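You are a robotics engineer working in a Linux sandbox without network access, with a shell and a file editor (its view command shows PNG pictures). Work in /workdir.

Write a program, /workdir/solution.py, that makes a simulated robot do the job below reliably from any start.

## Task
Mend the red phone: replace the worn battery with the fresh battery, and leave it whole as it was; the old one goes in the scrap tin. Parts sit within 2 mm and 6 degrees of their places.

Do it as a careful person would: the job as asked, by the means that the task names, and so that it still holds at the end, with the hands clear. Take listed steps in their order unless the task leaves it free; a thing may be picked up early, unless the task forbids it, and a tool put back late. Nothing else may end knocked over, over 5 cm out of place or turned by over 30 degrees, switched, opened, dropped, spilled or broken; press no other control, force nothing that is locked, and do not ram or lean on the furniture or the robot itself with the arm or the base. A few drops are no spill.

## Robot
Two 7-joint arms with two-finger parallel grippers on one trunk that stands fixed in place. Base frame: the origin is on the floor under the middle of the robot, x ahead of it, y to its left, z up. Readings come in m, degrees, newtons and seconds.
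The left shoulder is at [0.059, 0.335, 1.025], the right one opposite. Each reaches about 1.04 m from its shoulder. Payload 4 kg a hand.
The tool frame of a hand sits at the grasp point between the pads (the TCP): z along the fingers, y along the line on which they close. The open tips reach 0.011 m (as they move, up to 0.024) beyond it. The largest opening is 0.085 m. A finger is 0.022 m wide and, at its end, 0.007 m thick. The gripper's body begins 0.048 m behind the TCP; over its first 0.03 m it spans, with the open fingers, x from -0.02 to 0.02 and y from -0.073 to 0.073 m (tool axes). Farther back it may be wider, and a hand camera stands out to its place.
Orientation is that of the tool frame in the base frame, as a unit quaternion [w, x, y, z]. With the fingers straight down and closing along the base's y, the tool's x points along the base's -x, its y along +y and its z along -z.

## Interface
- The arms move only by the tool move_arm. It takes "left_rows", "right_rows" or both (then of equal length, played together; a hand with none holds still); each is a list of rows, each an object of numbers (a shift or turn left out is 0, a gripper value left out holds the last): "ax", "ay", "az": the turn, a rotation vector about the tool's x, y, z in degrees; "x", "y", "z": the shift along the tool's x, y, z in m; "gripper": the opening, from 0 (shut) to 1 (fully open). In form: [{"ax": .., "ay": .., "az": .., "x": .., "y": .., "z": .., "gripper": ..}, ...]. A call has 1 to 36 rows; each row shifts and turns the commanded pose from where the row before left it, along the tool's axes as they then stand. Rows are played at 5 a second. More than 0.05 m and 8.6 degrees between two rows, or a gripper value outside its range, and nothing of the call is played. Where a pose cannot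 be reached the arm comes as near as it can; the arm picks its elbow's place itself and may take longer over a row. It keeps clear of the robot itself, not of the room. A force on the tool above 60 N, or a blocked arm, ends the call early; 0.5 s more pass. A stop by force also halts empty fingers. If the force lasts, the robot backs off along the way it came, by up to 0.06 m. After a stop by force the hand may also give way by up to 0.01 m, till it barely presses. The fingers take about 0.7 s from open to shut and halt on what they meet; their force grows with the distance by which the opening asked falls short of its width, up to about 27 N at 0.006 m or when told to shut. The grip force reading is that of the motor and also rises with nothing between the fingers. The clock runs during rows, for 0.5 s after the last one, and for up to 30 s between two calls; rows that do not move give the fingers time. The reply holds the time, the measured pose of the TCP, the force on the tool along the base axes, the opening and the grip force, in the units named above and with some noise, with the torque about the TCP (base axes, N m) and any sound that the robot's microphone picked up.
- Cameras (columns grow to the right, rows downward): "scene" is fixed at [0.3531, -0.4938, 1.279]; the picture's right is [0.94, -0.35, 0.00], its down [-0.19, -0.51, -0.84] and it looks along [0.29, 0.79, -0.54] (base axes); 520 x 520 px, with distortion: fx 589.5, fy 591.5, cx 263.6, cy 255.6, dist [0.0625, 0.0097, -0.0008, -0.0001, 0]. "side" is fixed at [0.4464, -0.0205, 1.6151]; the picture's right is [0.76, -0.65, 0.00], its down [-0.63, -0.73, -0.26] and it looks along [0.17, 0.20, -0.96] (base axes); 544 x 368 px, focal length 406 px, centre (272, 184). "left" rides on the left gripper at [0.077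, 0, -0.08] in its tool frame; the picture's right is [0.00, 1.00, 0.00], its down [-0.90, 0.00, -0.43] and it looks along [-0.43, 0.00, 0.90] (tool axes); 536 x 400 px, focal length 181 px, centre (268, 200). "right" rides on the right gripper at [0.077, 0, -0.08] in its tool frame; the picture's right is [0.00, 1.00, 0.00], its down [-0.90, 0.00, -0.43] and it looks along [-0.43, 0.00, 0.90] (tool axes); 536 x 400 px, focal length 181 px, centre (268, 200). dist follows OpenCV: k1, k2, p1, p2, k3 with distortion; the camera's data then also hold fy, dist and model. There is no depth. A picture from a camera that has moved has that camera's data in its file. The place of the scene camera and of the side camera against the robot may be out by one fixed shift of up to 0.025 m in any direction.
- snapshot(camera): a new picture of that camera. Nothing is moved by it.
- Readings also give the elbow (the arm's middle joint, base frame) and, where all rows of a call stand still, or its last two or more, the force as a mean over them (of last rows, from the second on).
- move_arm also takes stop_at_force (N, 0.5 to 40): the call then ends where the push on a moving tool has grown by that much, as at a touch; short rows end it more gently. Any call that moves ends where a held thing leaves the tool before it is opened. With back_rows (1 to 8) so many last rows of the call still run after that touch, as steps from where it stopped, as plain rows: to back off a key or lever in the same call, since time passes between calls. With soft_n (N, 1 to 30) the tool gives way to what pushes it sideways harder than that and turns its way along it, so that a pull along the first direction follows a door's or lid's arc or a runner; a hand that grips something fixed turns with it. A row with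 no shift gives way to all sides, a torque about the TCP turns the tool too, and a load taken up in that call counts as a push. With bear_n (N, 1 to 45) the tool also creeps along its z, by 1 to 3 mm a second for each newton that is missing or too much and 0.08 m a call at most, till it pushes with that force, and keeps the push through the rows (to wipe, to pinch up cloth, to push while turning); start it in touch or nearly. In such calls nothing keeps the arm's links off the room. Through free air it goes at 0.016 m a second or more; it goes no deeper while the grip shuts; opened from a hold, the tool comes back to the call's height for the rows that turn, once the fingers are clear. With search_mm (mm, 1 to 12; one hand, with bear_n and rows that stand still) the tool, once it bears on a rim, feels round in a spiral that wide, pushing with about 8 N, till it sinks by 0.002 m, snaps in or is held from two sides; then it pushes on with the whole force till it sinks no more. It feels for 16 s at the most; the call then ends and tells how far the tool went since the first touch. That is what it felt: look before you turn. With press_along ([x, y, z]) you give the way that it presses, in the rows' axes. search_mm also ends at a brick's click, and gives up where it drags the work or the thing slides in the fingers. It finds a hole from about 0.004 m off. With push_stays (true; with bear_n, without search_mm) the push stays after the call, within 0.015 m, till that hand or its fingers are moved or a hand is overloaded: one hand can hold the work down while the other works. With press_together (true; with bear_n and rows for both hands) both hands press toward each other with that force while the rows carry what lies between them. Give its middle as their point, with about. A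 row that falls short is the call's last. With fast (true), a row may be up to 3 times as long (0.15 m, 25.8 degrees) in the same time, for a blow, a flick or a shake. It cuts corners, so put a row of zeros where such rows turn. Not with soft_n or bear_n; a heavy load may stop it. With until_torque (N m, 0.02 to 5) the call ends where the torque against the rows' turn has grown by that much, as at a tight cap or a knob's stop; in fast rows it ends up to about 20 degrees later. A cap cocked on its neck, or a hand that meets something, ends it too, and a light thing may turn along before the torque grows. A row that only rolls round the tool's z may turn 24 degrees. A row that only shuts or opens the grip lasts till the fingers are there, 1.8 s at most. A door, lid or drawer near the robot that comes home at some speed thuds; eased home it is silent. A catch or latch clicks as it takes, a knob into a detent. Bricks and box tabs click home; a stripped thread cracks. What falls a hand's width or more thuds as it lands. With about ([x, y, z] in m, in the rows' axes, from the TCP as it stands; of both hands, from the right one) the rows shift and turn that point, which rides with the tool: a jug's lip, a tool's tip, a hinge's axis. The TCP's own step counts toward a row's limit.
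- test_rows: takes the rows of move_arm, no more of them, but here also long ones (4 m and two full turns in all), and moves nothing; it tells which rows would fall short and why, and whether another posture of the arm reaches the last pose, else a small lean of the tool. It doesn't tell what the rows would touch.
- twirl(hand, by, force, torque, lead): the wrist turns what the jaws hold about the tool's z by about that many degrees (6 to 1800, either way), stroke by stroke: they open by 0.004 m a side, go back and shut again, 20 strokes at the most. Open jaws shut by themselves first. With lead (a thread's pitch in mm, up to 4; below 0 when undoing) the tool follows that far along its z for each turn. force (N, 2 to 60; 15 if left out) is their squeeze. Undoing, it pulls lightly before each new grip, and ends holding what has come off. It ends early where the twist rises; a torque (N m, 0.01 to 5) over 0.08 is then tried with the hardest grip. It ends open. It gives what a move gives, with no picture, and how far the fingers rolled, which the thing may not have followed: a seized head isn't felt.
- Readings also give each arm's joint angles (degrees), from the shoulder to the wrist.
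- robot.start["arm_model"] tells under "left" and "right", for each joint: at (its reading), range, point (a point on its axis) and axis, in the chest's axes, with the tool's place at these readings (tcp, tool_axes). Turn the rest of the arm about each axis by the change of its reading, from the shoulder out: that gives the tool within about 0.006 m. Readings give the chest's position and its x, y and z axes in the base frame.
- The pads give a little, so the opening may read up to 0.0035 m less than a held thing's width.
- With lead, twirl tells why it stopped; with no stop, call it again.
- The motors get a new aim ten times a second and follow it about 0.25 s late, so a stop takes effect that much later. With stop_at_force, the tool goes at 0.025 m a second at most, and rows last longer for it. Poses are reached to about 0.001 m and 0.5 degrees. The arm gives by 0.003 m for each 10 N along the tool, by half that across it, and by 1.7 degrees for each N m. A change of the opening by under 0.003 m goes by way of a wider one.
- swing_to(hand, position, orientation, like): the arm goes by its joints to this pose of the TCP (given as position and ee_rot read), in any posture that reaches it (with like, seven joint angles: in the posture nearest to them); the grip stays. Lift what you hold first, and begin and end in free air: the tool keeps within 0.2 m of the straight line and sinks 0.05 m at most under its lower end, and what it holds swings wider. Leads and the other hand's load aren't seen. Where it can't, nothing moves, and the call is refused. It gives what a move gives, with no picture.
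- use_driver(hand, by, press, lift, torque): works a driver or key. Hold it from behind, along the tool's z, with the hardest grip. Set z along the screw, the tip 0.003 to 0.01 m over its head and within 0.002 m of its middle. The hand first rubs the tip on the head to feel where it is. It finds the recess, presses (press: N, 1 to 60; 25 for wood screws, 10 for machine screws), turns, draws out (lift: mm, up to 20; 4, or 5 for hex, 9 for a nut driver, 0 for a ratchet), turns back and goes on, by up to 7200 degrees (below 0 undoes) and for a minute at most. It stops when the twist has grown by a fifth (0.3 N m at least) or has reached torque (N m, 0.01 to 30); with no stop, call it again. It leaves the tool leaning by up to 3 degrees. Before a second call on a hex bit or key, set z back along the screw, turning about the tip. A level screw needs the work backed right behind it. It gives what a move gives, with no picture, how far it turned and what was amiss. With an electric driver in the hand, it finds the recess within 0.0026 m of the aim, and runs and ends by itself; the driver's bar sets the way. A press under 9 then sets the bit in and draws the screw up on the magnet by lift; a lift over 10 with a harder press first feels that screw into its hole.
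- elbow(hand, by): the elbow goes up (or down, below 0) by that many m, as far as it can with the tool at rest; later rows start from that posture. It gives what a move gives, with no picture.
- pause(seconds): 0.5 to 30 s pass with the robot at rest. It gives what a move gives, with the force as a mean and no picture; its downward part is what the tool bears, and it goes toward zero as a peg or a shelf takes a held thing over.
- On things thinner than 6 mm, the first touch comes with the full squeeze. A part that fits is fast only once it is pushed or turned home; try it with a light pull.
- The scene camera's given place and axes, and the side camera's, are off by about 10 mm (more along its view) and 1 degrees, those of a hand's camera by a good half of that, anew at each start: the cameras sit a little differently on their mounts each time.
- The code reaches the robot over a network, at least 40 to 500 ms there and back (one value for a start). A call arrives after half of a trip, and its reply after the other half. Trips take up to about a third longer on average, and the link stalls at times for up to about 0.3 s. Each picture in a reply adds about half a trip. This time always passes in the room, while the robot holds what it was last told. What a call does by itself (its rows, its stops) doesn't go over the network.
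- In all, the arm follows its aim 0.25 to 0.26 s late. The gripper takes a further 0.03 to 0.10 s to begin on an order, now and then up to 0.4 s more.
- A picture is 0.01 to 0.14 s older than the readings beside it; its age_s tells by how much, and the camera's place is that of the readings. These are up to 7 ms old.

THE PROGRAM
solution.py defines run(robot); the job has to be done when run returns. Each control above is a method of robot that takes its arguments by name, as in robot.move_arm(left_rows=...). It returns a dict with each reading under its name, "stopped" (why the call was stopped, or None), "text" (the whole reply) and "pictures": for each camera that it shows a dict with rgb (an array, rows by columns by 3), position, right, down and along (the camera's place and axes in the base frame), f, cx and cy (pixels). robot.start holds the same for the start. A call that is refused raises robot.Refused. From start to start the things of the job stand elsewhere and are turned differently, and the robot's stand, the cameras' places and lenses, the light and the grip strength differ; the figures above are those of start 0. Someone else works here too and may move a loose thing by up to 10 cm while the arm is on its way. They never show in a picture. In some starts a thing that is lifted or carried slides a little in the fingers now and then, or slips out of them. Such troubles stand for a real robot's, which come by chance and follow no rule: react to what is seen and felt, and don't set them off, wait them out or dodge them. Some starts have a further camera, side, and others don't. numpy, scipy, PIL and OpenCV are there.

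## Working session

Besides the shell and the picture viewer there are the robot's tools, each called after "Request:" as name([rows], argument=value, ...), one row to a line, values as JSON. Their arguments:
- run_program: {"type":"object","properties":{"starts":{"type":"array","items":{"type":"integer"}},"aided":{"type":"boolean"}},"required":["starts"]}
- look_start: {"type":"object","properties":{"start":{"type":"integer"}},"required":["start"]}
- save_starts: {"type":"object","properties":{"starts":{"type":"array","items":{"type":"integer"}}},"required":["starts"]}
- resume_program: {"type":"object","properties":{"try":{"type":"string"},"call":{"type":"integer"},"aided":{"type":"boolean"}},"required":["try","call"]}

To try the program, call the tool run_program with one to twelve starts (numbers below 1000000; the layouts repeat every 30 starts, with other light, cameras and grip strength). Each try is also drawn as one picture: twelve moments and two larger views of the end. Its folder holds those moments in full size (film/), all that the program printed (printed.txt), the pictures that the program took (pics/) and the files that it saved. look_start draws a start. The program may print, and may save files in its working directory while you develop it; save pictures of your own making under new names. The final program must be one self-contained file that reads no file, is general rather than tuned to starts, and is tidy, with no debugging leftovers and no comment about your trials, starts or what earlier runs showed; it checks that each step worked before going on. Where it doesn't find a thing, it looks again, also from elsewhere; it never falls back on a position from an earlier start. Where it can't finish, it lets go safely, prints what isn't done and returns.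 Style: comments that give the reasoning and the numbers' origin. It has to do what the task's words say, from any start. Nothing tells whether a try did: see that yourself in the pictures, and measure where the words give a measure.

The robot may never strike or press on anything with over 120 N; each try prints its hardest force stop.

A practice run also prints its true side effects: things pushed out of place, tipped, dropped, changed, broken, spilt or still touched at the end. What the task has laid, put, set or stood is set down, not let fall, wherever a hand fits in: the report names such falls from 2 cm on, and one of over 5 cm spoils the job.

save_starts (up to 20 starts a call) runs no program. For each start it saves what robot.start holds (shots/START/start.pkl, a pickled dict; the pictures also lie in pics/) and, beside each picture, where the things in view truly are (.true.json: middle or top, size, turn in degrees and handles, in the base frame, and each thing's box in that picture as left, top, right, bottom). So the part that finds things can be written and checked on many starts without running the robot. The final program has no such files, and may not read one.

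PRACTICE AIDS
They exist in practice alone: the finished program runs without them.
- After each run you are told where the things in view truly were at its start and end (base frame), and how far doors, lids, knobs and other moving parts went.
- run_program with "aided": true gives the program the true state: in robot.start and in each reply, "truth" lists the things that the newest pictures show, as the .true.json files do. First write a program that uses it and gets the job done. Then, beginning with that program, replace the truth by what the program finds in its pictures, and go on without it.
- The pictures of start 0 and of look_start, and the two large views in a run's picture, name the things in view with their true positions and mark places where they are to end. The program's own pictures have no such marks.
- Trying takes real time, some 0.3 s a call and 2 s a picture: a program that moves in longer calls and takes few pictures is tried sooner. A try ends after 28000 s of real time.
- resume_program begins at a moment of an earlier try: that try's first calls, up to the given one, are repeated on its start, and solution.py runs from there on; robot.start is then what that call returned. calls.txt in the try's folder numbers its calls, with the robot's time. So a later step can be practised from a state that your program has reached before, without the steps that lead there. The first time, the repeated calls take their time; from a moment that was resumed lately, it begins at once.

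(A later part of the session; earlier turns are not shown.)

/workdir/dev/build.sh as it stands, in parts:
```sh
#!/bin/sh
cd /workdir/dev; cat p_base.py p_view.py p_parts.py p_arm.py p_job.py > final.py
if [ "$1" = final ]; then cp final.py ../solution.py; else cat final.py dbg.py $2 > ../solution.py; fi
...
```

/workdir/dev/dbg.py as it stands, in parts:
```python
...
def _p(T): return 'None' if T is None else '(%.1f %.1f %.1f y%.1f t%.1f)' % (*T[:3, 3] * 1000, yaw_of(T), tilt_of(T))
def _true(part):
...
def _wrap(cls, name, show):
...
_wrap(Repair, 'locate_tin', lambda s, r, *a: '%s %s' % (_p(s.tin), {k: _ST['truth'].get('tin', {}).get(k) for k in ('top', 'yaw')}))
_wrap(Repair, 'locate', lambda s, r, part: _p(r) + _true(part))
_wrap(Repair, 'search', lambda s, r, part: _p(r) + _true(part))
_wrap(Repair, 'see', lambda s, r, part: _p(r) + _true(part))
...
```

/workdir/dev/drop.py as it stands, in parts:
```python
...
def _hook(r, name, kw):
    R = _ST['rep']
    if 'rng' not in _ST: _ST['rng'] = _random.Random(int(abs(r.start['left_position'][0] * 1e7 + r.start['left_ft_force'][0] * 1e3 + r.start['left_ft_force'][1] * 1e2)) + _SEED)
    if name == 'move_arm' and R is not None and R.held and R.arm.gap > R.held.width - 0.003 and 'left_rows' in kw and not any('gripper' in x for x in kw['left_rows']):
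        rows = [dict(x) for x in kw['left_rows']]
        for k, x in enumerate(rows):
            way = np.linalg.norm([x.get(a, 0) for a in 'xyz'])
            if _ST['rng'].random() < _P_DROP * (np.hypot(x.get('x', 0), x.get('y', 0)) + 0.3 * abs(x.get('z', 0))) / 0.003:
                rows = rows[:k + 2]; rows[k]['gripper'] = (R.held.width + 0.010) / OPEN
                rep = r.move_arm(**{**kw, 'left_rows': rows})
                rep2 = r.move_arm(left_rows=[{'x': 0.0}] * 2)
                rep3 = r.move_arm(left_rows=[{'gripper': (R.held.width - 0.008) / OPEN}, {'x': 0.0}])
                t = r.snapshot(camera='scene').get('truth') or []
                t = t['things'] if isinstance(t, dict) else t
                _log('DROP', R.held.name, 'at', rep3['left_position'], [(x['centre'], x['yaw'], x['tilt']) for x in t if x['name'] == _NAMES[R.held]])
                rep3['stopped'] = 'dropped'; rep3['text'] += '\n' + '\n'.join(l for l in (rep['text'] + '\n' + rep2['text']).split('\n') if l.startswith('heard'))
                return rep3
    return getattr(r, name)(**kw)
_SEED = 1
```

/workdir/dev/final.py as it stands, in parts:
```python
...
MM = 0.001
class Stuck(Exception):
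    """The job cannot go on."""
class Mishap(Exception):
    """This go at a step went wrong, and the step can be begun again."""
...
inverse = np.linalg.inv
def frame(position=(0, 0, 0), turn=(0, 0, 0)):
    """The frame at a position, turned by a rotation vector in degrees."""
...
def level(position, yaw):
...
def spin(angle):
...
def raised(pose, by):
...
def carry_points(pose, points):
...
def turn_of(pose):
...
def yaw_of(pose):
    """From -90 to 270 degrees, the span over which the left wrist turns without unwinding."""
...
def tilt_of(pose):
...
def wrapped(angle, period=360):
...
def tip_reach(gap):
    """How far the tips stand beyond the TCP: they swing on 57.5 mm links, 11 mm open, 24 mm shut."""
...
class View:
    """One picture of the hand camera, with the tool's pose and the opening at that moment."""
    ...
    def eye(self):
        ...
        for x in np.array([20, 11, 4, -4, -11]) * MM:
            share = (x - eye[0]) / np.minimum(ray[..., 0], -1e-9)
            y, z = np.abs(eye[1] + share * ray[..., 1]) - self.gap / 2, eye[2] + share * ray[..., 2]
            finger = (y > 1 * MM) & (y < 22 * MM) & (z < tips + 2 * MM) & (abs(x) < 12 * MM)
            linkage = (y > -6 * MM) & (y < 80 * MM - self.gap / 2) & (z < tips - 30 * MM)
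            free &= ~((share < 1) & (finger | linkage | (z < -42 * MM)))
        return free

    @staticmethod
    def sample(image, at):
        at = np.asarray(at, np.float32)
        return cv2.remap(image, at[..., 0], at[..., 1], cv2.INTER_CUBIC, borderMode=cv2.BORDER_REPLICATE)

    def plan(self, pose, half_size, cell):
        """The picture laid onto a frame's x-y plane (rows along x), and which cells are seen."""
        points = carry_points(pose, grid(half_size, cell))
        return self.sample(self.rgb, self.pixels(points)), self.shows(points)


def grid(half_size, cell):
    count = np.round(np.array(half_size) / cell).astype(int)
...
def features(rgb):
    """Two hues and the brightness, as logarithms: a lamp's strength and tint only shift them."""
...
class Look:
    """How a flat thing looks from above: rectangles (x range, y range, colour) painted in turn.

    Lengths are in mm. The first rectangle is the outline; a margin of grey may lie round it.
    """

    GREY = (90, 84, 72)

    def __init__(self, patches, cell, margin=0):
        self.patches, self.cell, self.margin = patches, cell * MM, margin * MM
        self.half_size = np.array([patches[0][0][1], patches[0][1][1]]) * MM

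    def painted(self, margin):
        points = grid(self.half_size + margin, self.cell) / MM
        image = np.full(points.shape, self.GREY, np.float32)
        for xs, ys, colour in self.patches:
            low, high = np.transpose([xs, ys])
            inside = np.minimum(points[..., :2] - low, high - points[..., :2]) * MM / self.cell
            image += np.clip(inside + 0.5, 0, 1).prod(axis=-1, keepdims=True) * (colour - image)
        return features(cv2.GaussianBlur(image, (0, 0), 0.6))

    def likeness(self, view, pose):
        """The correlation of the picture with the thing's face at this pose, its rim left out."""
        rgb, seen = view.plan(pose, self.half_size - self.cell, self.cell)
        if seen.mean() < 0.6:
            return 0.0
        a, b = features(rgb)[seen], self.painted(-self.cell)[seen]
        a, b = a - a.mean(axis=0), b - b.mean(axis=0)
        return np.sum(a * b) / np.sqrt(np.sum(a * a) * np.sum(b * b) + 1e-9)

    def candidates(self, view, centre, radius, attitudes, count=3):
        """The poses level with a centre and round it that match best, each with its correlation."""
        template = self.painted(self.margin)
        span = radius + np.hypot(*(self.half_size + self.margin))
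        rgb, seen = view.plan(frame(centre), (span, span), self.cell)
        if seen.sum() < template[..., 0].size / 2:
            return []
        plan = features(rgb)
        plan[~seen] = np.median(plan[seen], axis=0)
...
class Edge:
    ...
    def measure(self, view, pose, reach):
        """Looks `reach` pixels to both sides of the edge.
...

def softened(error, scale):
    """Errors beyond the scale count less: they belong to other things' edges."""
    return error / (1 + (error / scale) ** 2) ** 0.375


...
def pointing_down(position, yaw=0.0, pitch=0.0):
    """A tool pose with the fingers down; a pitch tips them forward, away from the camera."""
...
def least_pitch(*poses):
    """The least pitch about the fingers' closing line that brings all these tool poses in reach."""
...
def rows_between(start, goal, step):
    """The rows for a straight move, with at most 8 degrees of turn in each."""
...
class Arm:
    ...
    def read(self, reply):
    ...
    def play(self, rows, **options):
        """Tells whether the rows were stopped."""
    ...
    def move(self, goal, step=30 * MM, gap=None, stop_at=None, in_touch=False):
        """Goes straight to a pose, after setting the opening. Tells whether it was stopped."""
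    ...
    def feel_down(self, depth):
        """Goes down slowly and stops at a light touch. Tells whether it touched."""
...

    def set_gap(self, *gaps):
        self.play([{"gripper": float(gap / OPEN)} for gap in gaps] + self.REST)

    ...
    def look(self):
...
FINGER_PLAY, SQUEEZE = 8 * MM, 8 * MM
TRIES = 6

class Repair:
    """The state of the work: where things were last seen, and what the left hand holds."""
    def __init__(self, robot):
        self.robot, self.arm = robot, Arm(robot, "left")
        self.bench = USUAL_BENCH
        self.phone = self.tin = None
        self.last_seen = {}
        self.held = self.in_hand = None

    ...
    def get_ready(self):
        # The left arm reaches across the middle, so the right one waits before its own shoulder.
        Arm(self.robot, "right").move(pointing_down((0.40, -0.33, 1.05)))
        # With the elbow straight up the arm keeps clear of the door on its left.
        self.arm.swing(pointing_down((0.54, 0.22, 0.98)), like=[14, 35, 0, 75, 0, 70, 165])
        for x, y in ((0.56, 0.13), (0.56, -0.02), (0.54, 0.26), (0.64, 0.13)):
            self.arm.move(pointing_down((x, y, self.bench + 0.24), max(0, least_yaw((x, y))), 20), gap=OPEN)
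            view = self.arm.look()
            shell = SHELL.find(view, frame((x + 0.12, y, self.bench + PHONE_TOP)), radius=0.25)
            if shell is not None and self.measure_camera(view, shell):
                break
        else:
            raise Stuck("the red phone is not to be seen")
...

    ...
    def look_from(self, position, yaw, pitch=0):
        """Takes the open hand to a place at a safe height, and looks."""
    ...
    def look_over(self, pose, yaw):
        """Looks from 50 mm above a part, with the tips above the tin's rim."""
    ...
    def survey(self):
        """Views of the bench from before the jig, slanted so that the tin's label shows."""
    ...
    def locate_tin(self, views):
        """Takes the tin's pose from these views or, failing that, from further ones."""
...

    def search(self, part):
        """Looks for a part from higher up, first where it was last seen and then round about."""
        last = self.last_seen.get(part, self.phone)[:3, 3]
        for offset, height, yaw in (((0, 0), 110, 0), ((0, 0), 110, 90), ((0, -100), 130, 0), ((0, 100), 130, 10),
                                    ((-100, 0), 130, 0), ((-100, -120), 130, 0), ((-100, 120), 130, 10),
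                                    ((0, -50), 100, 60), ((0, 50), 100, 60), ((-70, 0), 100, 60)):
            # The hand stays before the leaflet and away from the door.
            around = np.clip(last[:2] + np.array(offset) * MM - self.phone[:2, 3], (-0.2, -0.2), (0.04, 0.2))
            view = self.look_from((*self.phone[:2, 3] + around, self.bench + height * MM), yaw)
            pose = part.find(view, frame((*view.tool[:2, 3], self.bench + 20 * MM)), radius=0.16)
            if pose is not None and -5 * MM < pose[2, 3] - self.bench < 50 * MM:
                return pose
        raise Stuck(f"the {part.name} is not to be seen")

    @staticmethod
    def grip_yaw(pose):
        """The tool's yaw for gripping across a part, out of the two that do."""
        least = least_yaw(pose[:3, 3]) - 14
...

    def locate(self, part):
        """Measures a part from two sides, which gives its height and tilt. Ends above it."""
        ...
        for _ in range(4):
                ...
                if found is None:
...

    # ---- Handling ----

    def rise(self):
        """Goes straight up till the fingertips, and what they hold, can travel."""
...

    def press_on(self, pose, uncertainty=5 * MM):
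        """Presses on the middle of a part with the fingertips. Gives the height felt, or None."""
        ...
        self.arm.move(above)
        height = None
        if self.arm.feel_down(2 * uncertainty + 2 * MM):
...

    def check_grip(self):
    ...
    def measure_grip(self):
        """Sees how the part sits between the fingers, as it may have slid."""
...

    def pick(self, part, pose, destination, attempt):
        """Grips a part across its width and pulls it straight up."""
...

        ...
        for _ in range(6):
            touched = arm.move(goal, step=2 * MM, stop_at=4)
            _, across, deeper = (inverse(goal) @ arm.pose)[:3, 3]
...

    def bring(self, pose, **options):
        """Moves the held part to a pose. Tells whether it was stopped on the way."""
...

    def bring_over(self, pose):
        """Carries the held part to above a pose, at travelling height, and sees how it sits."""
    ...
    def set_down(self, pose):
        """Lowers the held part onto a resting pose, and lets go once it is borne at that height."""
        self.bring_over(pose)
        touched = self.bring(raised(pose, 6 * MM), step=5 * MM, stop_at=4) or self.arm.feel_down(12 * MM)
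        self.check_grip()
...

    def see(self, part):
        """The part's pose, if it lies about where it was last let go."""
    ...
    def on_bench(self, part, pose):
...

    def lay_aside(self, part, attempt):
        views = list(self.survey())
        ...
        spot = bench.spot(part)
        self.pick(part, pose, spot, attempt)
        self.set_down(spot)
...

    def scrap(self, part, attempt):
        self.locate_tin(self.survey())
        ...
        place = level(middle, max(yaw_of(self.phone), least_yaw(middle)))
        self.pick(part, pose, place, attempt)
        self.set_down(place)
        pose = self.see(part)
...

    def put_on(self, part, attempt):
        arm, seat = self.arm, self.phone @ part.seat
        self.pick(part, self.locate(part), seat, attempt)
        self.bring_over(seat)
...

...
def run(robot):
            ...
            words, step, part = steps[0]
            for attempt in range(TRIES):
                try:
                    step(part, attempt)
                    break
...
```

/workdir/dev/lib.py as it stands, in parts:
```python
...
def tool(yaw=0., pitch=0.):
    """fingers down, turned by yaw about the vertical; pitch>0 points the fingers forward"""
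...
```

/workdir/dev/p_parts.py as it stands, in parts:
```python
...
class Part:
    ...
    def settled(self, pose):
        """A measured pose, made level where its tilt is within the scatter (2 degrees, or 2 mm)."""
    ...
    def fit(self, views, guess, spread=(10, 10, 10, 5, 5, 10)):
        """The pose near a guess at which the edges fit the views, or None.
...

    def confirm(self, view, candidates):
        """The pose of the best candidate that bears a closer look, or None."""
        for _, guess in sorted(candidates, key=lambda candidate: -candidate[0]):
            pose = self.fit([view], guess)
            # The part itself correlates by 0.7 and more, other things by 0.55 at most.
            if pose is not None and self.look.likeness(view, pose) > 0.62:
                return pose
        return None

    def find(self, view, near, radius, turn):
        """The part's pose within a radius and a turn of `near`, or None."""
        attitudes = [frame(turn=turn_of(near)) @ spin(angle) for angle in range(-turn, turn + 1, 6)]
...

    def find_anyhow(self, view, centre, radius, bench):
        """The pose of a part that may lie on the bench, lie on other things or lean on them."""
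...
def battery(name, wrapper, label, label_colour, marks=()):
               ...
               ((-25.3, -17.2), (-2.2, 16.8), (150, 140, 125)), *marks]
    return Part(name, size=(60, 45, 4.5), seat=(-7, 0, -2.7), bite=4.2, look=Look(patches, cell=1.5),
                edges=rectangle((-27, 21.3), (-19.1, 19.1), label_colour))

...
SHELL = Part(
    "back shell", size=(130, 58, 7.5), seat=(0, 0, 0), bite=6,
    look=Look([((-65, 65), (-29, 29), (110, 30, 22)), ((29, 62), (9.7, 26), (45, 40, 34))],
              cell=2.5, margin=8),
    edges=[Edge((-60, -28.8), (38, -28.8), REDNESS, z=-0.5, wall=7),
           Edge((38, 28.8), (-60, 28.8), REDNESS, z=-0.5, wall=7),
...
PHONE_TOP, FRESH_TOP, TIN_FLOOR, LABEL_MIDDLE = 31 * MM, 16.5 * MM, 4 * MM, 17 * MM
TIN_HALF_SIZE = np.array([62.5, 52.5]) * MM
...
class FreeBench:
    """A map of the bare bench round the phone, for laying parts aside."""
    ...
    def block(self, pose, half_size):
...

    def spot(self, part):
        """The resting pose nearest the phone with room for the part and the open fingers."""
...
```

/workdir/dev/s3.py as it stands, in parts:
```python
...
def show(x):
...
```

View /tmp/a.png

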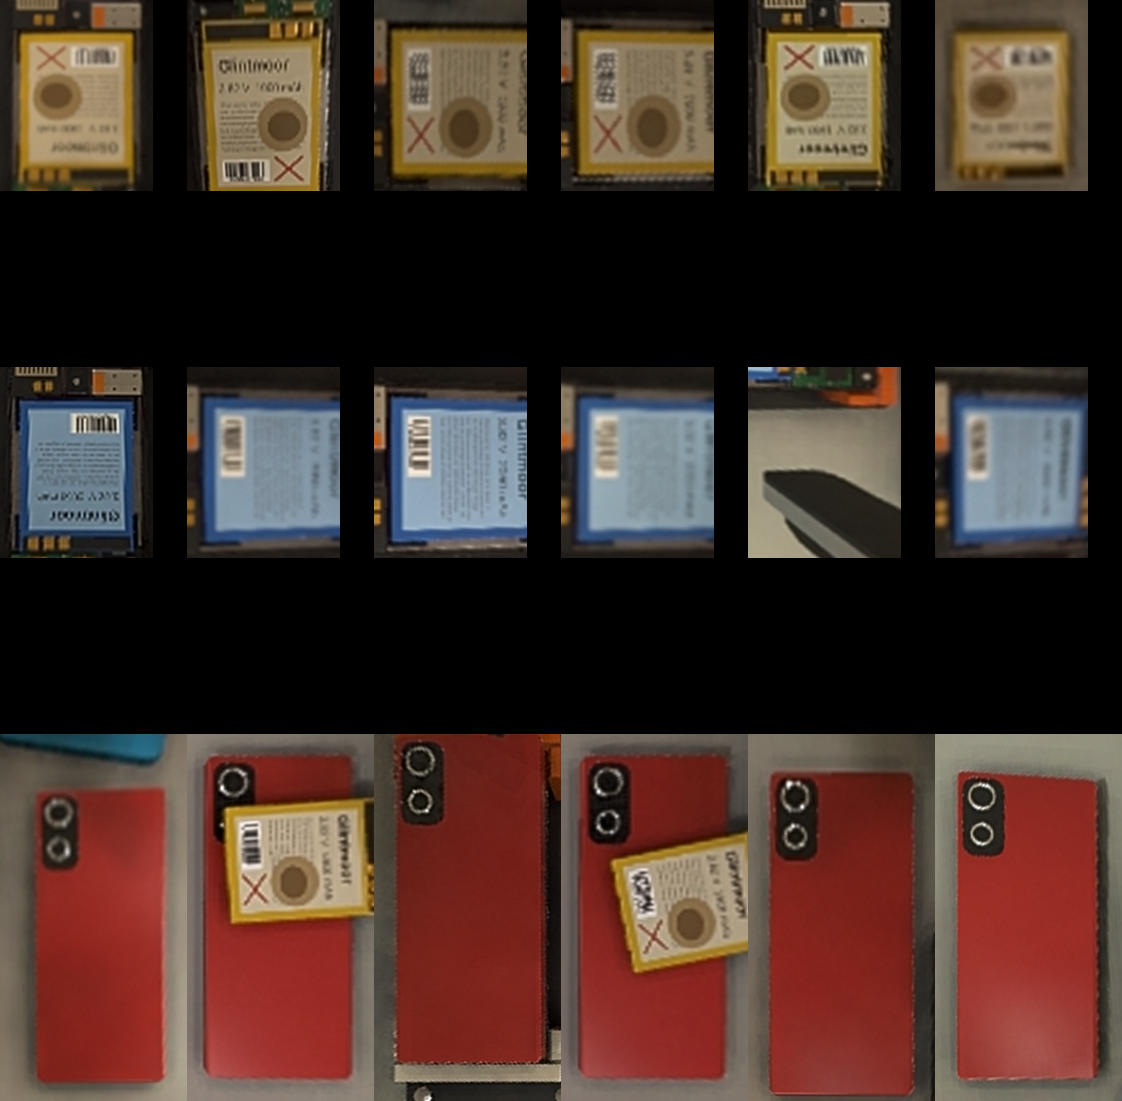

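```bash
cd /workdir/dev; python3 - <<'E'
def sub(f,a,b,n=1):
    s=open(f).read(); assert s.count(a)>=1,(f,a); open(f,'w').write(s.replace(a,b) if n==0 else s.replace(a,b,n))
def between(f,a,b,new):
    s=open(f).read(); i=s.index(a); j=s.index(b,i); open(f,'w').write(s[:i]+new+s[j:])
between('p_view.py','    Lengths are in mm. The first','    def painted','''    Lengths are in mm. The first rectangle is the outline. The search takes in a margin of grey round
    it, or leaves out its rim. `enough` is a likeness that the thing reaches and others don't.
    """

    GREY = (90, 84, 72)

    def __init__(self, patches, cell, margin=0, enough=0.6):
        self.patches, self.cell, self.margin, self.enough = patches, cell * MM, margin * MM, enough
        self.half_size = np.array([patches[0][0][1], patches[0][1][1]]) * MM

''')
between('p_view.py','    def likeness(','    def candidates','''    def likeness(self, view, pose):
        """The correlation of the picture with the thing's face at this pose, its rim left out."""
        rgb, seen = view.plan(pose, self.half_size - self.cell, self.cell)
        if seen.mean() < 0.7:
            return 0.0
        # Gloss and shade change slowly over a face, so each cell is taken against those near it.
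        weight = np.dstack([seen] * 3).astype(np.float32)
        near = cv2.GaussianBlur(weight, (0, 0), 15 * MM / self.cell) + 1e-6
        a, b = ((image - cv2.GaussianBlur(image * weight, (0, 0), 15 * MM / self.cell) / near)[seen]
                for image in (features(rgb), self.painted(-self.cell)))
        return np.sum(a * b) / np.sqrt(np.sum(a * a) * np.sum(b * b) + 1e-9)

''')
between('p_parts.py','    def confirm(','    def find(self','''    def confirm(self, view, candidates):
        """Fits the edges at each candidate. Gives the pose most like the part, or None."""
        best, most = None, self.look.enough
        for _, guess in candidates:
            pose = self.fit([view], guess)
            likeness = 0 if pose is None else self.look.likeness(view, pose)
            if likeness > most:
                best, most = pose, likeness
        return best

''')
sub('p_parts.py','look=Look(patches, cell=1.5),','look=Look(patches, cell=1.5, enough=0.69),')
sub('p_parts.py','cell=2.5, margin=8),','cell=2.5, margin=8, enough=0.48),')
sub('p_view.py','''def softened(''','''def crossing(views, points):
    """The point nearest to the lines of sight from these views through these points."""
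    eyes = [view.eye[:3, 3] for view in views]
    rays = [(point - eye) / np.linalg.norm(point - eye) for point, eye in zip(points, eyes)]
    across = [np.eye(3) - np.outer(ray, ray) for ray in rays]
    return np.linalg.solve(sum(across), sum(a @ eye for a, eye in zip(across, eyes)))


def softened(''')
between('p_job.py','    def search(self','    @staticmethod','''    def search(self, part):
        """Yields rough poses of a part: where it was last seen, then what views from higher up show."""
        if part in self.last_seen:
            yield self.last_seen[part]
        last = self.last_seen.get(part, self.phone)[:3, 3]
        for offset, height, yaw in (((0, 0), 100, 0), ((0, 0), 100, 90), ((0, 0), 100, 180),
                                    ((0, -90), 120, 0), ((0, 90), 120, 10), ((-90, 0), 120, 0),
                                    ((-90, -110), 120, 0), ((-90, 110), 120, 10), ((90, 0), 100, 0),
                                    ((0, -50), 90, 60), ((0, 50), 90, 60), ((-70, 0), 90, 60)):
            # The hand stays before the leaflet and away from the door.
            around = np.clip(last[:2] + np.array(offset) * MM - self.phone[:2, 3], (-0.2, -0.2), (0.03, 0.2))
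            view = self.look_from((*self.phone[:2, 3] + around, self.bench + height * MM), yaw)
            pose = part.find_anyhow(view, view.tool[:3, 3], 0.11, self.bench)
            if pose is not None:
                yield pose

''')
between('p_job.py','    def locate(self','    # ---- Handling','''    def measure(self, part, pose):
        """Measures a part near a pose from two sides, for its height and tilt. None if it isn't there."""
        yaw, views, middles = self.grip_yaw(pose), [], []
        for side in (60 if yaw < 45 else -60, 0):
            views.append(self.look_over(pose, yaw + side))
            pose = part.find(views[-1], pose, radius=30 * MM, turn=24)
            if pose is None:
                return None
            middles.append(pose[:3, 3])
        pose = part.fit(views, frame(crossing(views, middles), turn_of(pose)))
        if pose is None:
            return None
        # In its seat, a part's height is better known than it can be seen.
        seat = self.phone @ part.seat
        if np.linalg.norm(pose[:3, 3] - seat[:3, 3]) < 2 * MM and tilt_of(pose) < 5:
            return level((*pose[:2, 3], seat[2, 3]), yaw_of(pose))
        return part.settled(pose)

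    def locate(self, part):
        """The exact pose of a part. The hand ends above it."""
        for rough in self.search(part):
            pose = self.measure(part, rough)
            if pose is not None:
                self.last_seen[part] = pose
                return pose
        raise Stuck(f"the {part.name} is not to be seen")

''')
between('p_job.py','    def pick(self','    def bring(self','''    def reach_round(self, part, pose, goal):
        """Brings the fingers down on both sides of a part. Tells whether they found room."""
        arm = self.arm
        before = goal @ frame((0, 0, -12 * MM))
        self.rise()
        arm.move(raised(before, arm.aim[2, 3] - before[2, 3]))
        if arm.move(before, step=5 * MM, gap=part.width + FINGER_PLAY, stop_at=4):
            return False
        still = part.fit([arm.look()], pose)
        if still is None or np.linalg.norm((inverse(pose) @ still)[:2, 3]) > 3 * MM:
            raise Mishap(f"the {part.name} has moved")
        # The parts are thin, so the depth must be right to 0.5 mm: come down anew till it is.
        for _ in range(6):
            touched = arm.move(goal, step=2 * MM, stop_at=4) or arm.push > 3
            _, across, deeper = (inverse(goal) @ arm.pose)[:3, 3]
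            if touched or (abs(across) < 1 * MM and -0.5 * MM < deeper < 0.8 * MM):
                break
            arm.move(goal @ frame((0, 0, -3 * MM)))
        return (inverse(goal) @ arm.pose)[2, 3] > -0.35 * part.bite

    def grip(self, part, pose, destination, along):
        """Tries to grip a part across its width, so far along it. Tells whether it holds."""
        arm = self.arm
        turned = wrapped(self.grip_yaw(pose) - yaw_of(pose))
        upright = pointing_down((along, 0, tip_reach(part.width) - part.bite), turned)
        pitch = least_pitch(*(raised(place @ upright, 30 * MM) for place in (pose, destination)))
        # Pitched fingers are raised by what the corner of their tips hangs lower.
        tips = (along, 0, 11 * MM * np.sin(np.radians(abs(pitch))) - part.bite)
        goal = pose @ pointing_down(tips, turned, pitch) @ frame((0, 0, -tip_reach(part.width)))
        if not self.reach_round(part, pose, goal):
            return False
        # Shut in one go, the tips can ride up over a thin edge.
        arm.set_gap(part.width + 3 * MM, part.width - 1 * MM, part.width - 4.5 * MM, part.width - SQUEEZE)
        if abs(arm.gap - part.width) > 3 * MM:
            raise Mishap(f"the fingers missed the {part.name}")
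        self.held, self.in_hand = part, inverse(arm.pose) @ pose
        return True

    def slide_clear(self, part, pose):
        """Draws a part toward the open bench under the fingertips, away from what hems it in."""
        shift = FreeBench(list(self.survey()), self.phone, self.bench).way_out(part, pose)
        above = self.tips_over(pose, 15 * MM)
        self.arm.move(raised(above, self.arm.aim[2, 3] - above[2, 3]), gap=PRESSING_GAP)
        self.arm.move(above, step=10 * MM, stop_at=4)
        if self.arm.feel_down(20 * MM):
            self.arm.draw(shift)
            self.last_seen[part] = frame(shift) @ pose

    def pick(self, part, pose, destination):
        """Grips a part and pulls it straight up."""
        if part.period == 180:
            pose = pose @ spin(wrapped(self.grip_yaw(pose) - yaw_of(pose)))
        # Where something is in the fingers' way, there may be room further along. A steep hand would
        # bring its camera down to the jig.
        if tilt_of(pose) > 30 or not any(self.grip(part, pose, destination, share * part.length)
                                         for share in (0, 0.2, -0.2)):
            self.slide_clear(part, pose)
            raise Mishap(f"the fingers found no room beside the {part.name}")
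        # The catches let go at under 10 N; a much harder pull means that something is caught.
        if self.arm.move(raised(self.arm.aim, 10 * MM), step=2 * MM, stop_at=20):
            self.check_grip()
            raise Mishap(f"the {part.name} does not come up")
        self.rise()
        self.measure_grip()

''')
between('p_job.py','    def press_on(self','        height = None','''    @staticmethod
    def tips_over(pose, height):
        """The tool's pose with the fingertips that high over the middle of a part."""
        above = pointing_down(pose[:3, 3] + (0, 0, tip_reach(PRESSING_GAP) + height), Repair.grip_yaw(pose))
        return above @ frame(turn=(0, -least_pitch(above), 0))

    def press_on(self, pose, uncertainty=5 * MM):
        """Presses on the middle of a part with the fingertips. Gives the height felt, or None."""
        above = self.tips_over(pose, uncertainty)
        self.arm.move(raised(above, 15 * MM), gap=PRESSING_GAP)
        self.arm.move(above)
''')
sub('p_job.py','TRIES = 6','''# Two fingertips this far apart press on any of the parts without tipping it.
PRESSING_GAP = 20 * MM
TRIES = 8''')
sub('p_job.py','self.pick(part, pose, spot, attempt)','self.pick(part, pose, spot)')
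sub('p_job.py','self.pick(part, pose, place, attempt)','self.pick(part, pose, place)')
sub('p_job.py','self.pick(part, self.locate(part), seat, attempt)','self.pick(part, self.locate(part), seat)')
sub('p_job.py','(self, part, attempt):','(self, part):',0)
sub('p_job.py','for attempt in range(TRIES):','for _ in range(TRIES):')
sub('p_job.py','step(part, attempt)','step(part)')
between('p_job.py','    def lay_aside(self','    def scrap(self','''    def lay_aside(self, part):
        # A spot is kept over a slip, after which the part itself may hide it.
        if self.spot is None:
            views = list(self.survey())
            self.locate_tin(views)
            bench = FreeBench(views, self.phone, self.bench)
            # The tin's floor looks like the bench, and the fingers grow thicker up to its rim.
            bench.block(self.tin, TIN_HALF_SIZE + 8 * MM)
            self.spot = bench.spot(part)
        pose = self.locate(part)
        if not self.on_bench(part, pose):
            self.pick(part, pose, self.spot)
            self.bring_over(self.spot)
            spot, self.spot = self.spot, None
            self.set_down(spot)
            self.see(part)
        self.spot = None

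''')
sub('p_job.py','''        self.bring_over(pose)
        touched =''','''        touched =''')
sub('p_job.py','''        self.set_down(place)''','''        self.bring_over(place)
        self.set_down(place)''')
sub('p_job.py','self.phone = self.tin = None','self.phone = self.tin = self.spot = None')
sub('p_job.py','''            shell = SHELL.find(view, frame((x + 0.12, y, self.bench + PHONE_TOP)), radius=0.25)''','''            shell = SHELL.find(view, frame((x + 0.12, y, self.bench + PHONE_TOP)), radius=0.25, turn=180)''')
sub('p_arm.py','''    def set_gap(self''','''    def draw(self, shift):
        """Moves sideways, slowly, and keeps a light push on what lies under the fingertips."""
        self.play(rows_between(self.aim, frame(shift) @ self.aim, 2 * MM), bear_n=3)
        self.aim = self.pose

    def set_gap(self''')
sub('p_parts.py','''    def spot(self, part):''','''    def way_out(self, part, pose):
        """The shift of 25 mm that brings the most bare bench under and beside a part."""
        outline = carry_points(inverse(self.origin) @ pose, grid((part.length / 2, part.width / 2), self.CELL))
        room = cv2.GaussianBlur(np.float32(self.free), (0, 0), 10 * MM / self.CELL)
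        shifts = [25 * MM * spin(angle)[:3, 0] for angle in range(0, 360, 15)]
        cells = [((outline + shift)[..., :2] + self.HALF_SIZE)[..., ::-1] / self.CELL for shift in shifts]
        return self.origin[:3, :3] @ shifts[np.argmax([View.sample(room, at).mean() for at in cells])]

    def spot(self, part):''')
sub('dbg.py',"_wrap(Repair, 'search', lambda s, r, part: _p(r) + _true(part))","_wrap(Repair, 'measure', lambda s, r, part, pose: 'from ' + _p(pose) + ' -> ' + _p(r) + _true(part))\n_wrap(Repair, 'reach_round', lambda s, r, part, pose, goal: '%s deeper %.1f F %.1f' % (r, (inverse(goal) @ s.arm.pose)[2, 3] * 1000, s.arm.push))\n_wrap(Arm, 'draw', lambda s, r, shift: '%s to %s' % (np.round(shift * 1000), _p(s.pose)))")
sub('dbg.py',"_wrap(Repair, 'locate', lambda s, r, part: _p(r) + _true(part))\n","")
sub('drop.py',"_P_DROP * (np.hypot","_P_DROP * (0.6 if R.held is SHELL else 1.6) * (np.hypot")
sub('drop.py',"_SEED = 1","_SEED = 2")
sub('drop.py',"+ 0.3 * abs(x.get('z', 0))","+ 0.1 * abs(x.get('z', 0))")
E
./build.sh dev drop.py; python3 -m pyflakes final.py 2>/dev/null | head
```

```text
(no output)
```

Request:
run_program(starts=[14,19,21,22,24,25,26,27], aided=true)

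```text
start 14: the program ran to its end; ended at 1077 s after 548 calls; force stops 0; side effects: none; picture: runs/019_start14/film.png
truly, at the start (base frame, m): red phone body middle [0.678, 0.15, 0.765], turned -90.0 degrees; fresh battery middle [0.665, 0.042, 0.754], turned -88.0 degrees; red back shell middle [0.678, 0.15, 0.768], turned -90.0 degrees; tin top [0.615, 0.275, 0.744], turned -94.0 degrees; scrap tin middle [0.615, 0.275, 0.755], turned -94.0 degrees; new screen middle [0.585, -0.064, 0.753], turned -90.0 degrees; door lever middle [0.339, 0.622, 1.021], turned to -0.0 degrees (shut 0.0, open 40.0); blue phone middle [0.585, -0.156, 0.756], turned -90.0 degrees; press parts mat middle [0.662, -0.11, 0.746], turned -90.0 degrees; battery mat middle [0.665, 0.042, 0.746], turned -88.0 degrees; red phone leaflet middle [0.861, 0.235, 0.885], turned -87.0 degrees
truly, at the end (base frame, m): red phone body middle [0.678, 0.15, 0.765], turned -90.0 degrees; fresh battery middle [0.671, 0.15, 0.766], turned -90.0 degrees; battery strap middle [0.648, 0.113, 0.757], turned -90.0 degrees; red back shell middle [0.532, 0.142, 0.744], turned 0.0 degrees; worn battery middle [0.613, 0.274, 0.746], turned -90.0 degrees; tin top [0.615, 0.275, 0.744], turned -94.0 degrees; scrap tin middle [0.615, 0.275, 0.755], turned -94.0 degrees; battery mat middle [0.668, 0.042, 0.746], turned -90.0 degrees; red phone leaflet middle [0.861, 0.235, 0.885], turned -87.0 degrees; new screen middle [0.585, -0.064, 0.753], turned -90.0 degrees; pressure plate middle [0.739, -0.064, 0.756], turned -90.0 degrees; press parts mat middle [0.662, -0.11, 0.746], turned -90.0 degrees; blue phone middle [0.585, -0.156, 0.756], turned -90.0 degrees; washer mat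 middle [0.673, -0.473, 0.746], turned -90.0 degrees; yellow rubber pad middle [0.739, -0.156, 0.754], turned -90.0 degrees
truly, parts that move: door lever turns from 0 (shut) to 40 (open) degrees: -0 at the start, -0 to -0 on the way, -0 at the end
Stopped: 12 goes failed. Not done: put on the strap; put on the back shell.

start 19: the program ran to its end; ended at 883 s after 442 calls; force stops 0; side effects: none; picture: runs/019_start19/film.png
truly, at the start (base frame, m): red phone body middle [0.678, 0.1, 0.765], turned -90.0 degrees; fresh battery middle [0.642, 0.002, 0.754], turned -100.0 degrees; red back shell middle [0.678, 0.1, 0.768], turned -90.0 degrees; tin top [0.649, 0.259, 0.744], turned -71.0 degrees; scrap tin middle [0.649, 0.259, 0.755], turned -71.0 degrees; new screen middle [0.585, -0.114, 0.753], turned -90.0 degrees; door lever middle [0.339, 0.572, 1.021], turned to -0.0 degrees (shut 0.0, open 40.0); blue phone middle [0.585, -0.206, 0.756], turned -90.0 degrees; battery mat middle [0.642, 0.002, 0.746], turned -100.0 degrees; press parts mat middle [0.662, -0.16, 0.746], turned -90.0 degrees; pressure plate middle [0.739, -0.114, 0.756], turned -90.0 degrees; red phone leaflet middle [0.878, 0.215, 0.885], turned -89.0 degrees; yellow rubber pad middle [0.739, -0.206, 0.754], turned -90.0 degrees
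truly, at the end (base frame, m): red phone body middle [0.678, 0.1, 0.765], turned -90.0 degrees; fresh battery middle [0.671, 0.1, 0.766], turned -90.0 degrees; battery strap middle [0.672, 0.133, 0.758], turned -90.0 degrees; red back shell middle [0.532, 0.123, 0.744], turned 0.0 degrees; worn battery middle [0.647, 0.257, 0.746], turned -90.0 degrees; tin top [0.649, 0.259, 0.744], turned -71.0 degrees; scrap tin middle [0.649, 0.259, 0.755], turned -71.0 degrees; battery mat middle [0.642, 0.002, 0.746], turned -100.0 degrees; new screen middle [0.585, -0.114, 0.753], turned -90.0 degrees; red phone leaflet middle [0.878, 0.215, 0.885], turned -89.0 degrees; blue phone middle [0.585, -0.206, 0.756], turned -90.0 degrees; pressure plate middle [0.739, -0.114, 0.756], turned -90.0 degrees; press parts mat middle [0.662, -0.16, 0.746], turned -90.0 degrees; yellow rubber pad middle [0.739, -0.206, 0.754], turned -90.0 degrees
truly, parts that move: door lever turns from 0 (shut) to 40 (open) degrees: -0 at the start, -0 to -0 on the way, -0 at the end
Stopped: 12 goes failed. Not done: put on the strap; put on the back shell.

start 21: the program ran to its end; ended at 1318 s after 644 calls; force stops 0; side effects: none; picture: runs/019_start21/film.png
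truly, at the start (base frame, m): red phone body middle [0.678, 0.1, 0.765], turned -90.0 degrees; fresh battery middle [0.647, -0.01, 0.754], turned -93.0 degrees; red back shell middle [0.678, 0.1, 0.768], turned -90.0 degrees; tin top [0.654, 0.247, 0.744], turned -87.0 degrees; scrap tin middle [0.654, 0.247, 0.755], turned -87.0 degrees; new screen middle [0.585, -0.114, 0.753], turned -90.0 degrees; blue phone middle [0.585, -0.206, 0.756], turned -90.0 degrees; door lever middle [0.339, 0.572, 1.021], turned to -0.0 degrees (shut 0.0, open 40.0); red phone leaflet middle [0.868, 0.188, 0.885], turned -88.0 degrees; press parts mat middle [0.662, -0.16, 0.746], turned -90.0 degrees; battery mat middle [0.647, -0.01, 0.746], turned -93.0 degrees; pressure plate middle [0.739, -0.114, 0.756], turned -90.0 degrees; yellow rubber pad middle [0.739, -0.206, 0.754], turned -90.0 degrees
truly, at the end (base frame, m): red phone body middle [0.678, 0.1, 0.765], turned -90.0 degrees; fresh battery middle [0.667, 0.028, 0.746], turned -94.0 degrees; battery strap middle [0.623, 0.167, 0.743], turned 4.0 degrees; red back shell middle [0.531, 0.099, 0.744], turned 0.0 degrees; worn battery middle [0.626, 0.264, 0.746], turned -89.0 degrees; tin top [0.631, 0.281, 0.744], turned -87.0 degrees; scrap tin middle [0.631, 0.281, 0.755], turned -87.0 degrees; battery mat middle [0.654, -0.011, 0.746], turned -95.0 degrees; red phone leaflet middle [0.868, 0.188, 0.885], turned -88.0 degrees; new screen middle [0.585, -0.114, 0.753], turned -90.0 degrees; blue phone middle [0.585, -0.206, 0.756], turned -90.0 degrees; pressure plate middle [0.739, -0.114, 0.756], turned -90.0 degrees; press parts mat middle [0.662, -0.16, 0.746], turned -90.0 degrees; yellow rubber pad middle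 [0.739, -0.206, 0.754], turned -90.0 degrees
truly, parts that move: door lever turns from 0 (shut) to 40 (open) degrees: -0 at the start, -0 to -0 on the way, -0 at the end
Stopped: 12 goes failed. Not done: put in the fresh battery; put on the strap; put on the back shell.

start 22: the program ran to its end; ended at 327 s after 98 calls; force stops 0; side effects: none; picture: runs/019_start22/film.png
truly, at the start (base frame, m): red phone body middle [0.678, 0.1, 0.765], turned -90.0 degrees; fresh battery middle [0.673, -0.007, 0.754], turned -80.0 degrees; red back shell middle [0.678, 0.1, 0.768], turned -90.0 degrees; tin top [0.68, 0.257, 0.744], turned -63.0 degrees; scrap tin middle [0.68, 0.257, 0.755], turned -63.0 degrees; new screen middle [0.585, -0.114, 0.753], turned -90.0 degrees; door lever middle [0.339, 0.572, 1.021], turned to -0.0 degrees (shut 0.0, open 40.0); blue phone middle [0.585, -0.206, 0.756], turned -90.0 degrees; press parts mat middle [0.662, -0.16, 0.746], turned -90.0 degrees; red phone leaflet middle [0.864, 0.222, 0.885], turned -89.0 degrees; battery mat middle [0.673, -0.007, 0.746], turned -80.0 degrees; pressure plate middle [0.739, -0.114, 0.756], turned -90.0 degrees; yellow rubber pad middle [0.739, -0.206, 0.754], turned -90.0 degrees
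truly, at the end (base frame, m): red phone body middle [0.678, 0.1, 0.765], turned -90.0 degrees; fresh battery middle [0.673, -0.007, 0.754], turned -80.0 degrees; battery strap middle [0.649, 0.03, 0.753], turned 96.0 degrees; red back shell middle [0.53, 0.099, 0.744], turned 0.0 degrees; worn battery middle [0.671, 0.1, 0.766], turned -90.0 degrees; tin top [0.68, 0.257, 0.744], turned -63.0 degrees; scrap tin middle [0.68, 0.257, 0.755], turned -63.0 degrees; battery mat middle [0.673, -0.007, 0.746], turned -80.0 degrees; red phone leaflet middle [0.864, 0.222, 0.885], turned -89.0 degrees; new screen middle [0.585, -0.114, 0.753], turned -90.0 degrees; blue phone middle [0.585, -0.206, 0.756], turned -90.0 degrees; pressure plate middle [0.739, -0.114, 0.756], turned -90.0 degrees; press parts mat middle [0.662, -0.16, 0.746], turned -90.0 degrees; yellow rubber pad middle [0.739, -0.206, 0.754], turned -90.0 degrees
truly, parts that move: door lever turns from 0 (shut) to 40 (open) degrees: -0 at the start, -0 to -0 on the way, -0 at the end
Stopped: the strap is not to be seen. Not done: take off the strap; put the worn battery in the scrap tin; put in the fresh battery; put on the strap; put on the back shell.

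start 24: the program ran to its end; ended at 788 s after 410 calls; force stops 0; side effects: none; picture: runs/019_start24/film.png
truly, at the start (base frame, m): red phone body middle [0.678, 0.1, 0.765], turned -90.0 degrees; fresh battery middle [0.623, 0.002, 0.754], turned -75.0 degrees; red back shell middle [0.678, 0.1, 0.768], turned -90.0 degrees; tin top [0.661, 0.266, 0.744], turned -120.0 degrees; blue phone middle [0.585, -0.206, 0.756], turned -90.0 degrees; new screen middle [0.585, -0.114, 0.753], turned -90.0 degrees; door lever middle [0.339, 0.572, 1.021], turned to -0.0 degrees (shut 0.0, open 40.0); press parts mat middle [0.662, -0.16, 0.746], turned -90.0 degrees; battery mat middle [0.623, 0.002, 0.746], turned -75.0 degrees; scrap tin middle [0.661, 0.266, 0.755], turned -120.0 degrees; pressure plate middle [0.739, -0.114, 0.756], turned -90.0 degrees; yellow rubber pad middle [0.739, -0.206, 0.754], turned -90.0 degrees; screen press leaflet middle [0.882, -0.345, 0.885], turned -90.0 degrees; red phone leaflet middle [0.87, 0.183, 0.885], turned -91.0 degrees
truly, at the end (base frame, m): red phone body middle [0.678, 0.1, 0.765], turned -90.0 degrees; fresh battery middle [0.613, 0.04, 0.751], turned -80.0 degrees; battery strap middle [0.626, 0.169, 0.743], turned 0.0 degrees; red back shell middle [0.531, 0.105, 0.744], turned 0.0 degrees; worn battery middle [0.66, 0.264, 0.746], turned -90.0 degrees; tin top [0.662, 0.266, 0.744], turned -120.0 degrees; scrap tin middle [0.662, 0.266, 0.755], turned -120.0 degrees; battery mat middle [0.623, 0.001, 0.746], turned -75.0 degrees; red phone leaflet middle [0.87, 0.183, 0.885], turned -91.0 degrees; new screen middle [0.585, -0.114, 0.753], turned -90.0 degrees; blue phone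 middle [0.585, -0.206, 0.756], turned -90.0 degrees; pressure plate middle [0.739, -0.114, 0.756], turned -90.0 degrees; press parts mat middle [0.662, -0.16, 0.746], turned -90.0 degrees; yellow rubber pad middle [0.739, -0.206, 0.754], turned -90.0 degrees
truly, parts that move: door lever turns from 0 (shut) to 40 (open) degrees: -0 at the start, -0 to -0 on the way, -0 at the end
Stopped: 12 goes failed. Not done: put in the fresh battery; put on the strap; put on the back shell.

start 25: the program ran to its end; ended at 900 s after 399 calls; force stops 0; side effects: none; picture: runs/019_start25/film.png
truly, at the start (base frame, m): red phone body middle [0.678, 0.1, 0.765], turned -90.0 degrees; fresh battery middle [0.678, 0.014, 0.754], turned -91.0 degrees; red back shell middle [0.678, 0.1, 0.768], turned -90.0 degrees; tin top [0.69, 0.258, 0.744], turned -82.0 degrees; scrap tin middle [0.69, 0.258, 0.755], turned -82.0 degrees; new screen middle [0.585, -0.114, 0.753], turned -90.0 degrees; blue phone middle [0.585, -0.206, 0.756], turned -90.0 degrees; press parts mat middle [0.662, -0.16, 0.746], turned -90.0 degrees; red phone leaflet middle [0.862, 0.246, 0.885], turned -88.0 degrees; battery mat middle [0.678, 0.014, 0.746], turned -91.0 degrees; pressure plate middle [0.739, -0.114, 0.756], turned -90.0 degrees; yellow rubber pad middle [0.739, -0.206, 0.754], turned -90.0 degrees
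truly, at the end (base frame, m): red phone body middle [0.678, 0.1, 0.765], turned -90.0 degrees; fresh battery middle [0.651, 0.033, 0.753], turned -108.0 degrees; battery strap middle [0.69, 0.169, 0.743], turned 0.0 degrees; red back shell middle [0.531, 0.1, 0.744], turned 0.0 degrees; worn battery middle [0.689, 0.26, 0.746], turned -90.0 degrees; tin top [0.69, 0.258, 0.744], turned -82.0 degrees; scrap tin middle [0.69, 0.258, 0.755], turned -82.0 degrees; battery mat middle [0.674, 0.012, 0.746], turned -90.0 degrees; red phone leaflet middle [0.862, 0.246, 0.885], turned -88.0 degrees; new screen middle [0.585, -0.114, 0.753], turned -90.0 degrees; blue phone middle [0.585, -0.206, 0.756], turned -90.0 degrees; pressure plate middle [0.739, -0.114, 0.756], turned -90.0 degrees; press parts mat middle [0.662, -0.16, 0.746], turned -90.0 degrees; yellow rubber pad middle [0.739, -0.206, 0.754], turned -90.0 degrees
Stopped: 12 goes failed. Not done: put in the fresh battery; put on the strap; put on the back shell.

start 26: the program ran to its end; ended at 689 s after 329 calls; force stops 0; side effects: none; picture: runs/019_start26/film.png
truly, at the start (base frame, m): red phone body middle [0.678, 0.15, 0.765], turned -90.0 degrees; fresh battery middle [0.691, 0.045, 0.754], turned -82.0 degrees; red back shell middle [0.678, 0.15, 0.768], turned -90.0 degrees; tin top [0.71, 0.298, 0.744], turned -85.0 degrees; new screen middle [0.585, -0.064, 0.753], turned -90.0 degrees; blue phone middle [0.585, -0.156, 0.756], turned -90.0 degrees; press parts mat middle [0.662, -0.11, 0.746], turned -90.0 degrees; pressure plate middle [0.739, -0.064, 0.756], turned -90.0 degrees; battery mat middle [0.691, 0.045, 0.746], turned -82.0 degrees; yellow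 rubber pad middle [0.739, -0.156, 0.754], turned -90.0 degrees; scrap tin middle [0.71, 0.298, 0.755], turned -85.0 degrees; screen press leaflet middle [0.882, -0.295, 0.885], turned -90.0 degrees
truly, at the end (base frame, m): red phone body middle [0.678, 0.15, 0.765], turned -90.0 degrees; fresh battery middle [0.671, 0.15, 0.766], turned -90.0 degrees; red back shell middle [0.678, 0.15, 0.768], turned -90.0 degrees; worn battery middle [0.716, 0.327, 0.746], turned -86.0 degrees; tin top [0.718, 0.331, 0.744], turned -86.0 degrees; scrap tin middle [0.718, 0.331, 0.755], turned -86.0 degrees; battery mat middle [0.691, 0.045, 0.746], turned -82.0 degrees; red phone leaflet middle [0.875, 0.209, 0.885], turned -91.0 degrees; new screen middle [0.585, -0.064, 0.753], turned -90.0 degrees; pressure plate middle [0.739, -0.064, 0.756], turned -90.0 degrees; blue phone middle [0.585, -0.156, 0.756], turned -90.0 degrees; press parts mat middle [0.662, -0.11, 0.746], turned -90.0 degrees; washer mat middle [0.673, -0.473, 0.746], turned -90.0 degrees; yellow rubber pad middle [0.739, -0.156, 0.754], turned -90.0 degrees
The phone is mended.

start 27: the program ran to its end; ended at 575 s after 313 calls; force stops 0; side effects: none; picture: runs/019_start27/film.png
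truly, at the start (base frame, m): red phone body middle [0.728, 0.15, 0.765], turned -90.0 degrees; fresh battery middle [0.654, 0.053, 0.754], turned -91.0 degrees; red back shell middle [0.728, 0.15, 0.768], turned -90.0 degrees; tin top [0.656, 0.313, 0.744], turned -81.0 degrees; blue phone middle [0.635, -0.156, 0.756], turned -90.0 degrees; new screen middle [0.635, -0.064, 0.753], turned -90.0 degrees; press parts mat middle [0.712, -0.11, 0.746], turned -90.0 degrees; battery mat middle [0.654, 0.053, 0.746], turned -91.0 degrees; scrap tin middle [0.656, 0.313, 0.755], turned -81.0 degrees; yellow rubber pad middle [0.789, -0.156, 0.754], turned -90.0 degrees; pressure plate middle [0.789, -0.064, 0.756], turned -90.0 degrees
truly, at the end (base frame, m): red phone body middle [0.728, 0.15, 0.765], turned -90.0 degrees; fresh battery middle [0.721, 0.15, 0.766], turned -90.0 degrees; red back shell middle [0.728, 0.15, 0.768], turned -90.0 degrees; worn battery middle [0.656, 0.316, 0.746], turned -87.0 degrees; tin top [0.657, 0.313, 0.744], turned -81.0 degrees; scrap tin middle [0.657, 0.313, 0.755], turned -81.0 degrees; battery mat middle [0.654, 0.053, 0.746], turned -91.0 degrees; red phone leaflet middle [0.913, 0.286, 0.885], turned -88.0 degrees; new screen middle [0.635, -0.064, 0.753], turned -90.0 degrees; pressure plate middle [0.789, -0.064, 0.756], turned -90.0 degrees; press parts mat middle [0.712, -0.11, 0.746], turned -90.0 degrees; blue phone middle [0.635, -0.156, 0.756], turned -90.0 degrees; yellow rubber pad middle [0.789, -0.156, 0.754], turned -90.0 degrees
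The phone is mended.
```

```bash
cd /workdir; for s in 14 19 21 22 24 25 26 27; do echo "== $s"; grep -h -E "DROP|PRINT" runs/019_start$s/log.txt | grep -v slipped | sed -e 's/PRINT To [a-z ]*://' -e 's/ at \[\([0-9.-]*\), \([0-9.-]*\),[^]]*\]/ \1 \2/' | cut -c8-110 | uniq -f1 -c | head -20; done
```

```text
== 14
      1 #111 DROP fresh battery 0.6699 0.1227 [([0.668, 0.087, 0.747], -88.0, 3)]
      7 #142  the fingers found no room beside the fresh battery.
      1 #371 DROP strap 0.6256 0.1053 [([0.607, 0.088, 0.748], -33.0, 3)]
      1 #389 DROP strap 0.6629 0.1426 [([0.649, 0.115, 0.758], -97.0, 36)]
     10 #407  the fingers found no room beside the strap.
      1 #536 PRINT Stopped: 12 goes failed. Not done: put on the strap; put on the back shell.
== 19
      1 #87 DROP worn battery 0.6626 0.1528 [([0.669, 0.104, 0.768], -90.0, 0)]
      1 #131 DROP fresh battery 0.6637 0.0759 [([0.653, 0.042, 0.748], -98.0, 3)]
      3 #158  the fingers found no room beside the fresh battery.
      1 #266 DROP strap 0.6713 0.1065 [([0.67, 0.135, 0.757], -92.0, 34)]
     11 #288  the fingers found no room beside the strap.
      1 #430 PRINT Stopped: 12 goes failed. Not done: put on the strap; put on the back shell.
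== 21
      5 #124  the fingers found no room beside the worn battery.
      1 #283 DROP worn battery 0.6321 0.2792 [([0.626, 0.264, 0.746], -89.0, 0)]
      1 #309 DROP fresh battery 0.6649 0.0711 [([0.657, 0.029, 0.746], -92.0, 0)]
     11 #342  the fingers found no room beside the fresh battery.
      1 #635 PRINT Stopped: 12 goes failed. Not done: put in the fresh battery; put on the strap; put on the ba
== 22
      1 #65 DROP strap 0.6236 0.043 [([0.649, 0.03, 0.753], 96.0, 158)]
      1 #93 PRINT Stopped: the strap is not to be seen. Not done: take off the strap; put the worn battery in t
== 24
      1 #104 DROP worn battery 0.6603 0.2627 [([0.664, 0.206, 0.772], -89.0, 0)]
      1 #144 DROP fresh battery 0.6237 0.0033 [([0.624, 0.003, 0.754], -75.0, 0)]
      1 #159 DROP fresh battery 0.6598 0.0764 [([0.64, 0.035, 0.752], -81.0, 11)]
     10 #186  the fingers found no room beside the fresh battery.
      1 #398 PRINT Stopped: 12 goes failed. Not done: put in the fresh battery; put on the strap; put on the ba
== 25
      1 #39 DROP back shell 0.6044 0.1003 [([0.632, 0.098, 0.771], -63.0, 9)]
      1 #125 DROP fresh battery 0.6704 0.1002 [([0.677, 0.045, 0.752], -92.0, 9)]
     11 #152  the fingers found no room beside the fresh battery.
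      1 #391 PRINT Stopped: 12 goes failed. Not done: put in the fresh battery; put on the strap; put on the ba
== 26
      1 #85 DROP worn battery 0.6831 0.1984 [([0.671, 0.153, 0.767], -90.0, 3)]
      1 #105 DROP worn battery 0.6904 0.2241 [([0.679, 0.203, 0.746], -88.0, 10)]
      4 #134  the fingers found no room beside the worn battery.
      1 #321 PRINT The phone is mended.
== 27
      1 #85 DROP worn battery 0.6882 0.2333 [([0.689, 0.206, 0.748], -98.0, 0)]
      1 #114  the fingers found no room beside the worn battery.
      1 #163 DROP fresh battery 0.7203 0.1506 [([0.705, 0.128, 0.769], -90.0, 7)]
      1 #181 DROP fresh battery 0.7202 0.1495 [([0.708, 0.133, 0.769], -91.0, 6)]
      1 #196 DROP fresh battery 0.711 0.1336 [([0.708, 0.134, 0.769], -91.0, 6)]
      1 #299 PRINT The phone is mended.
```

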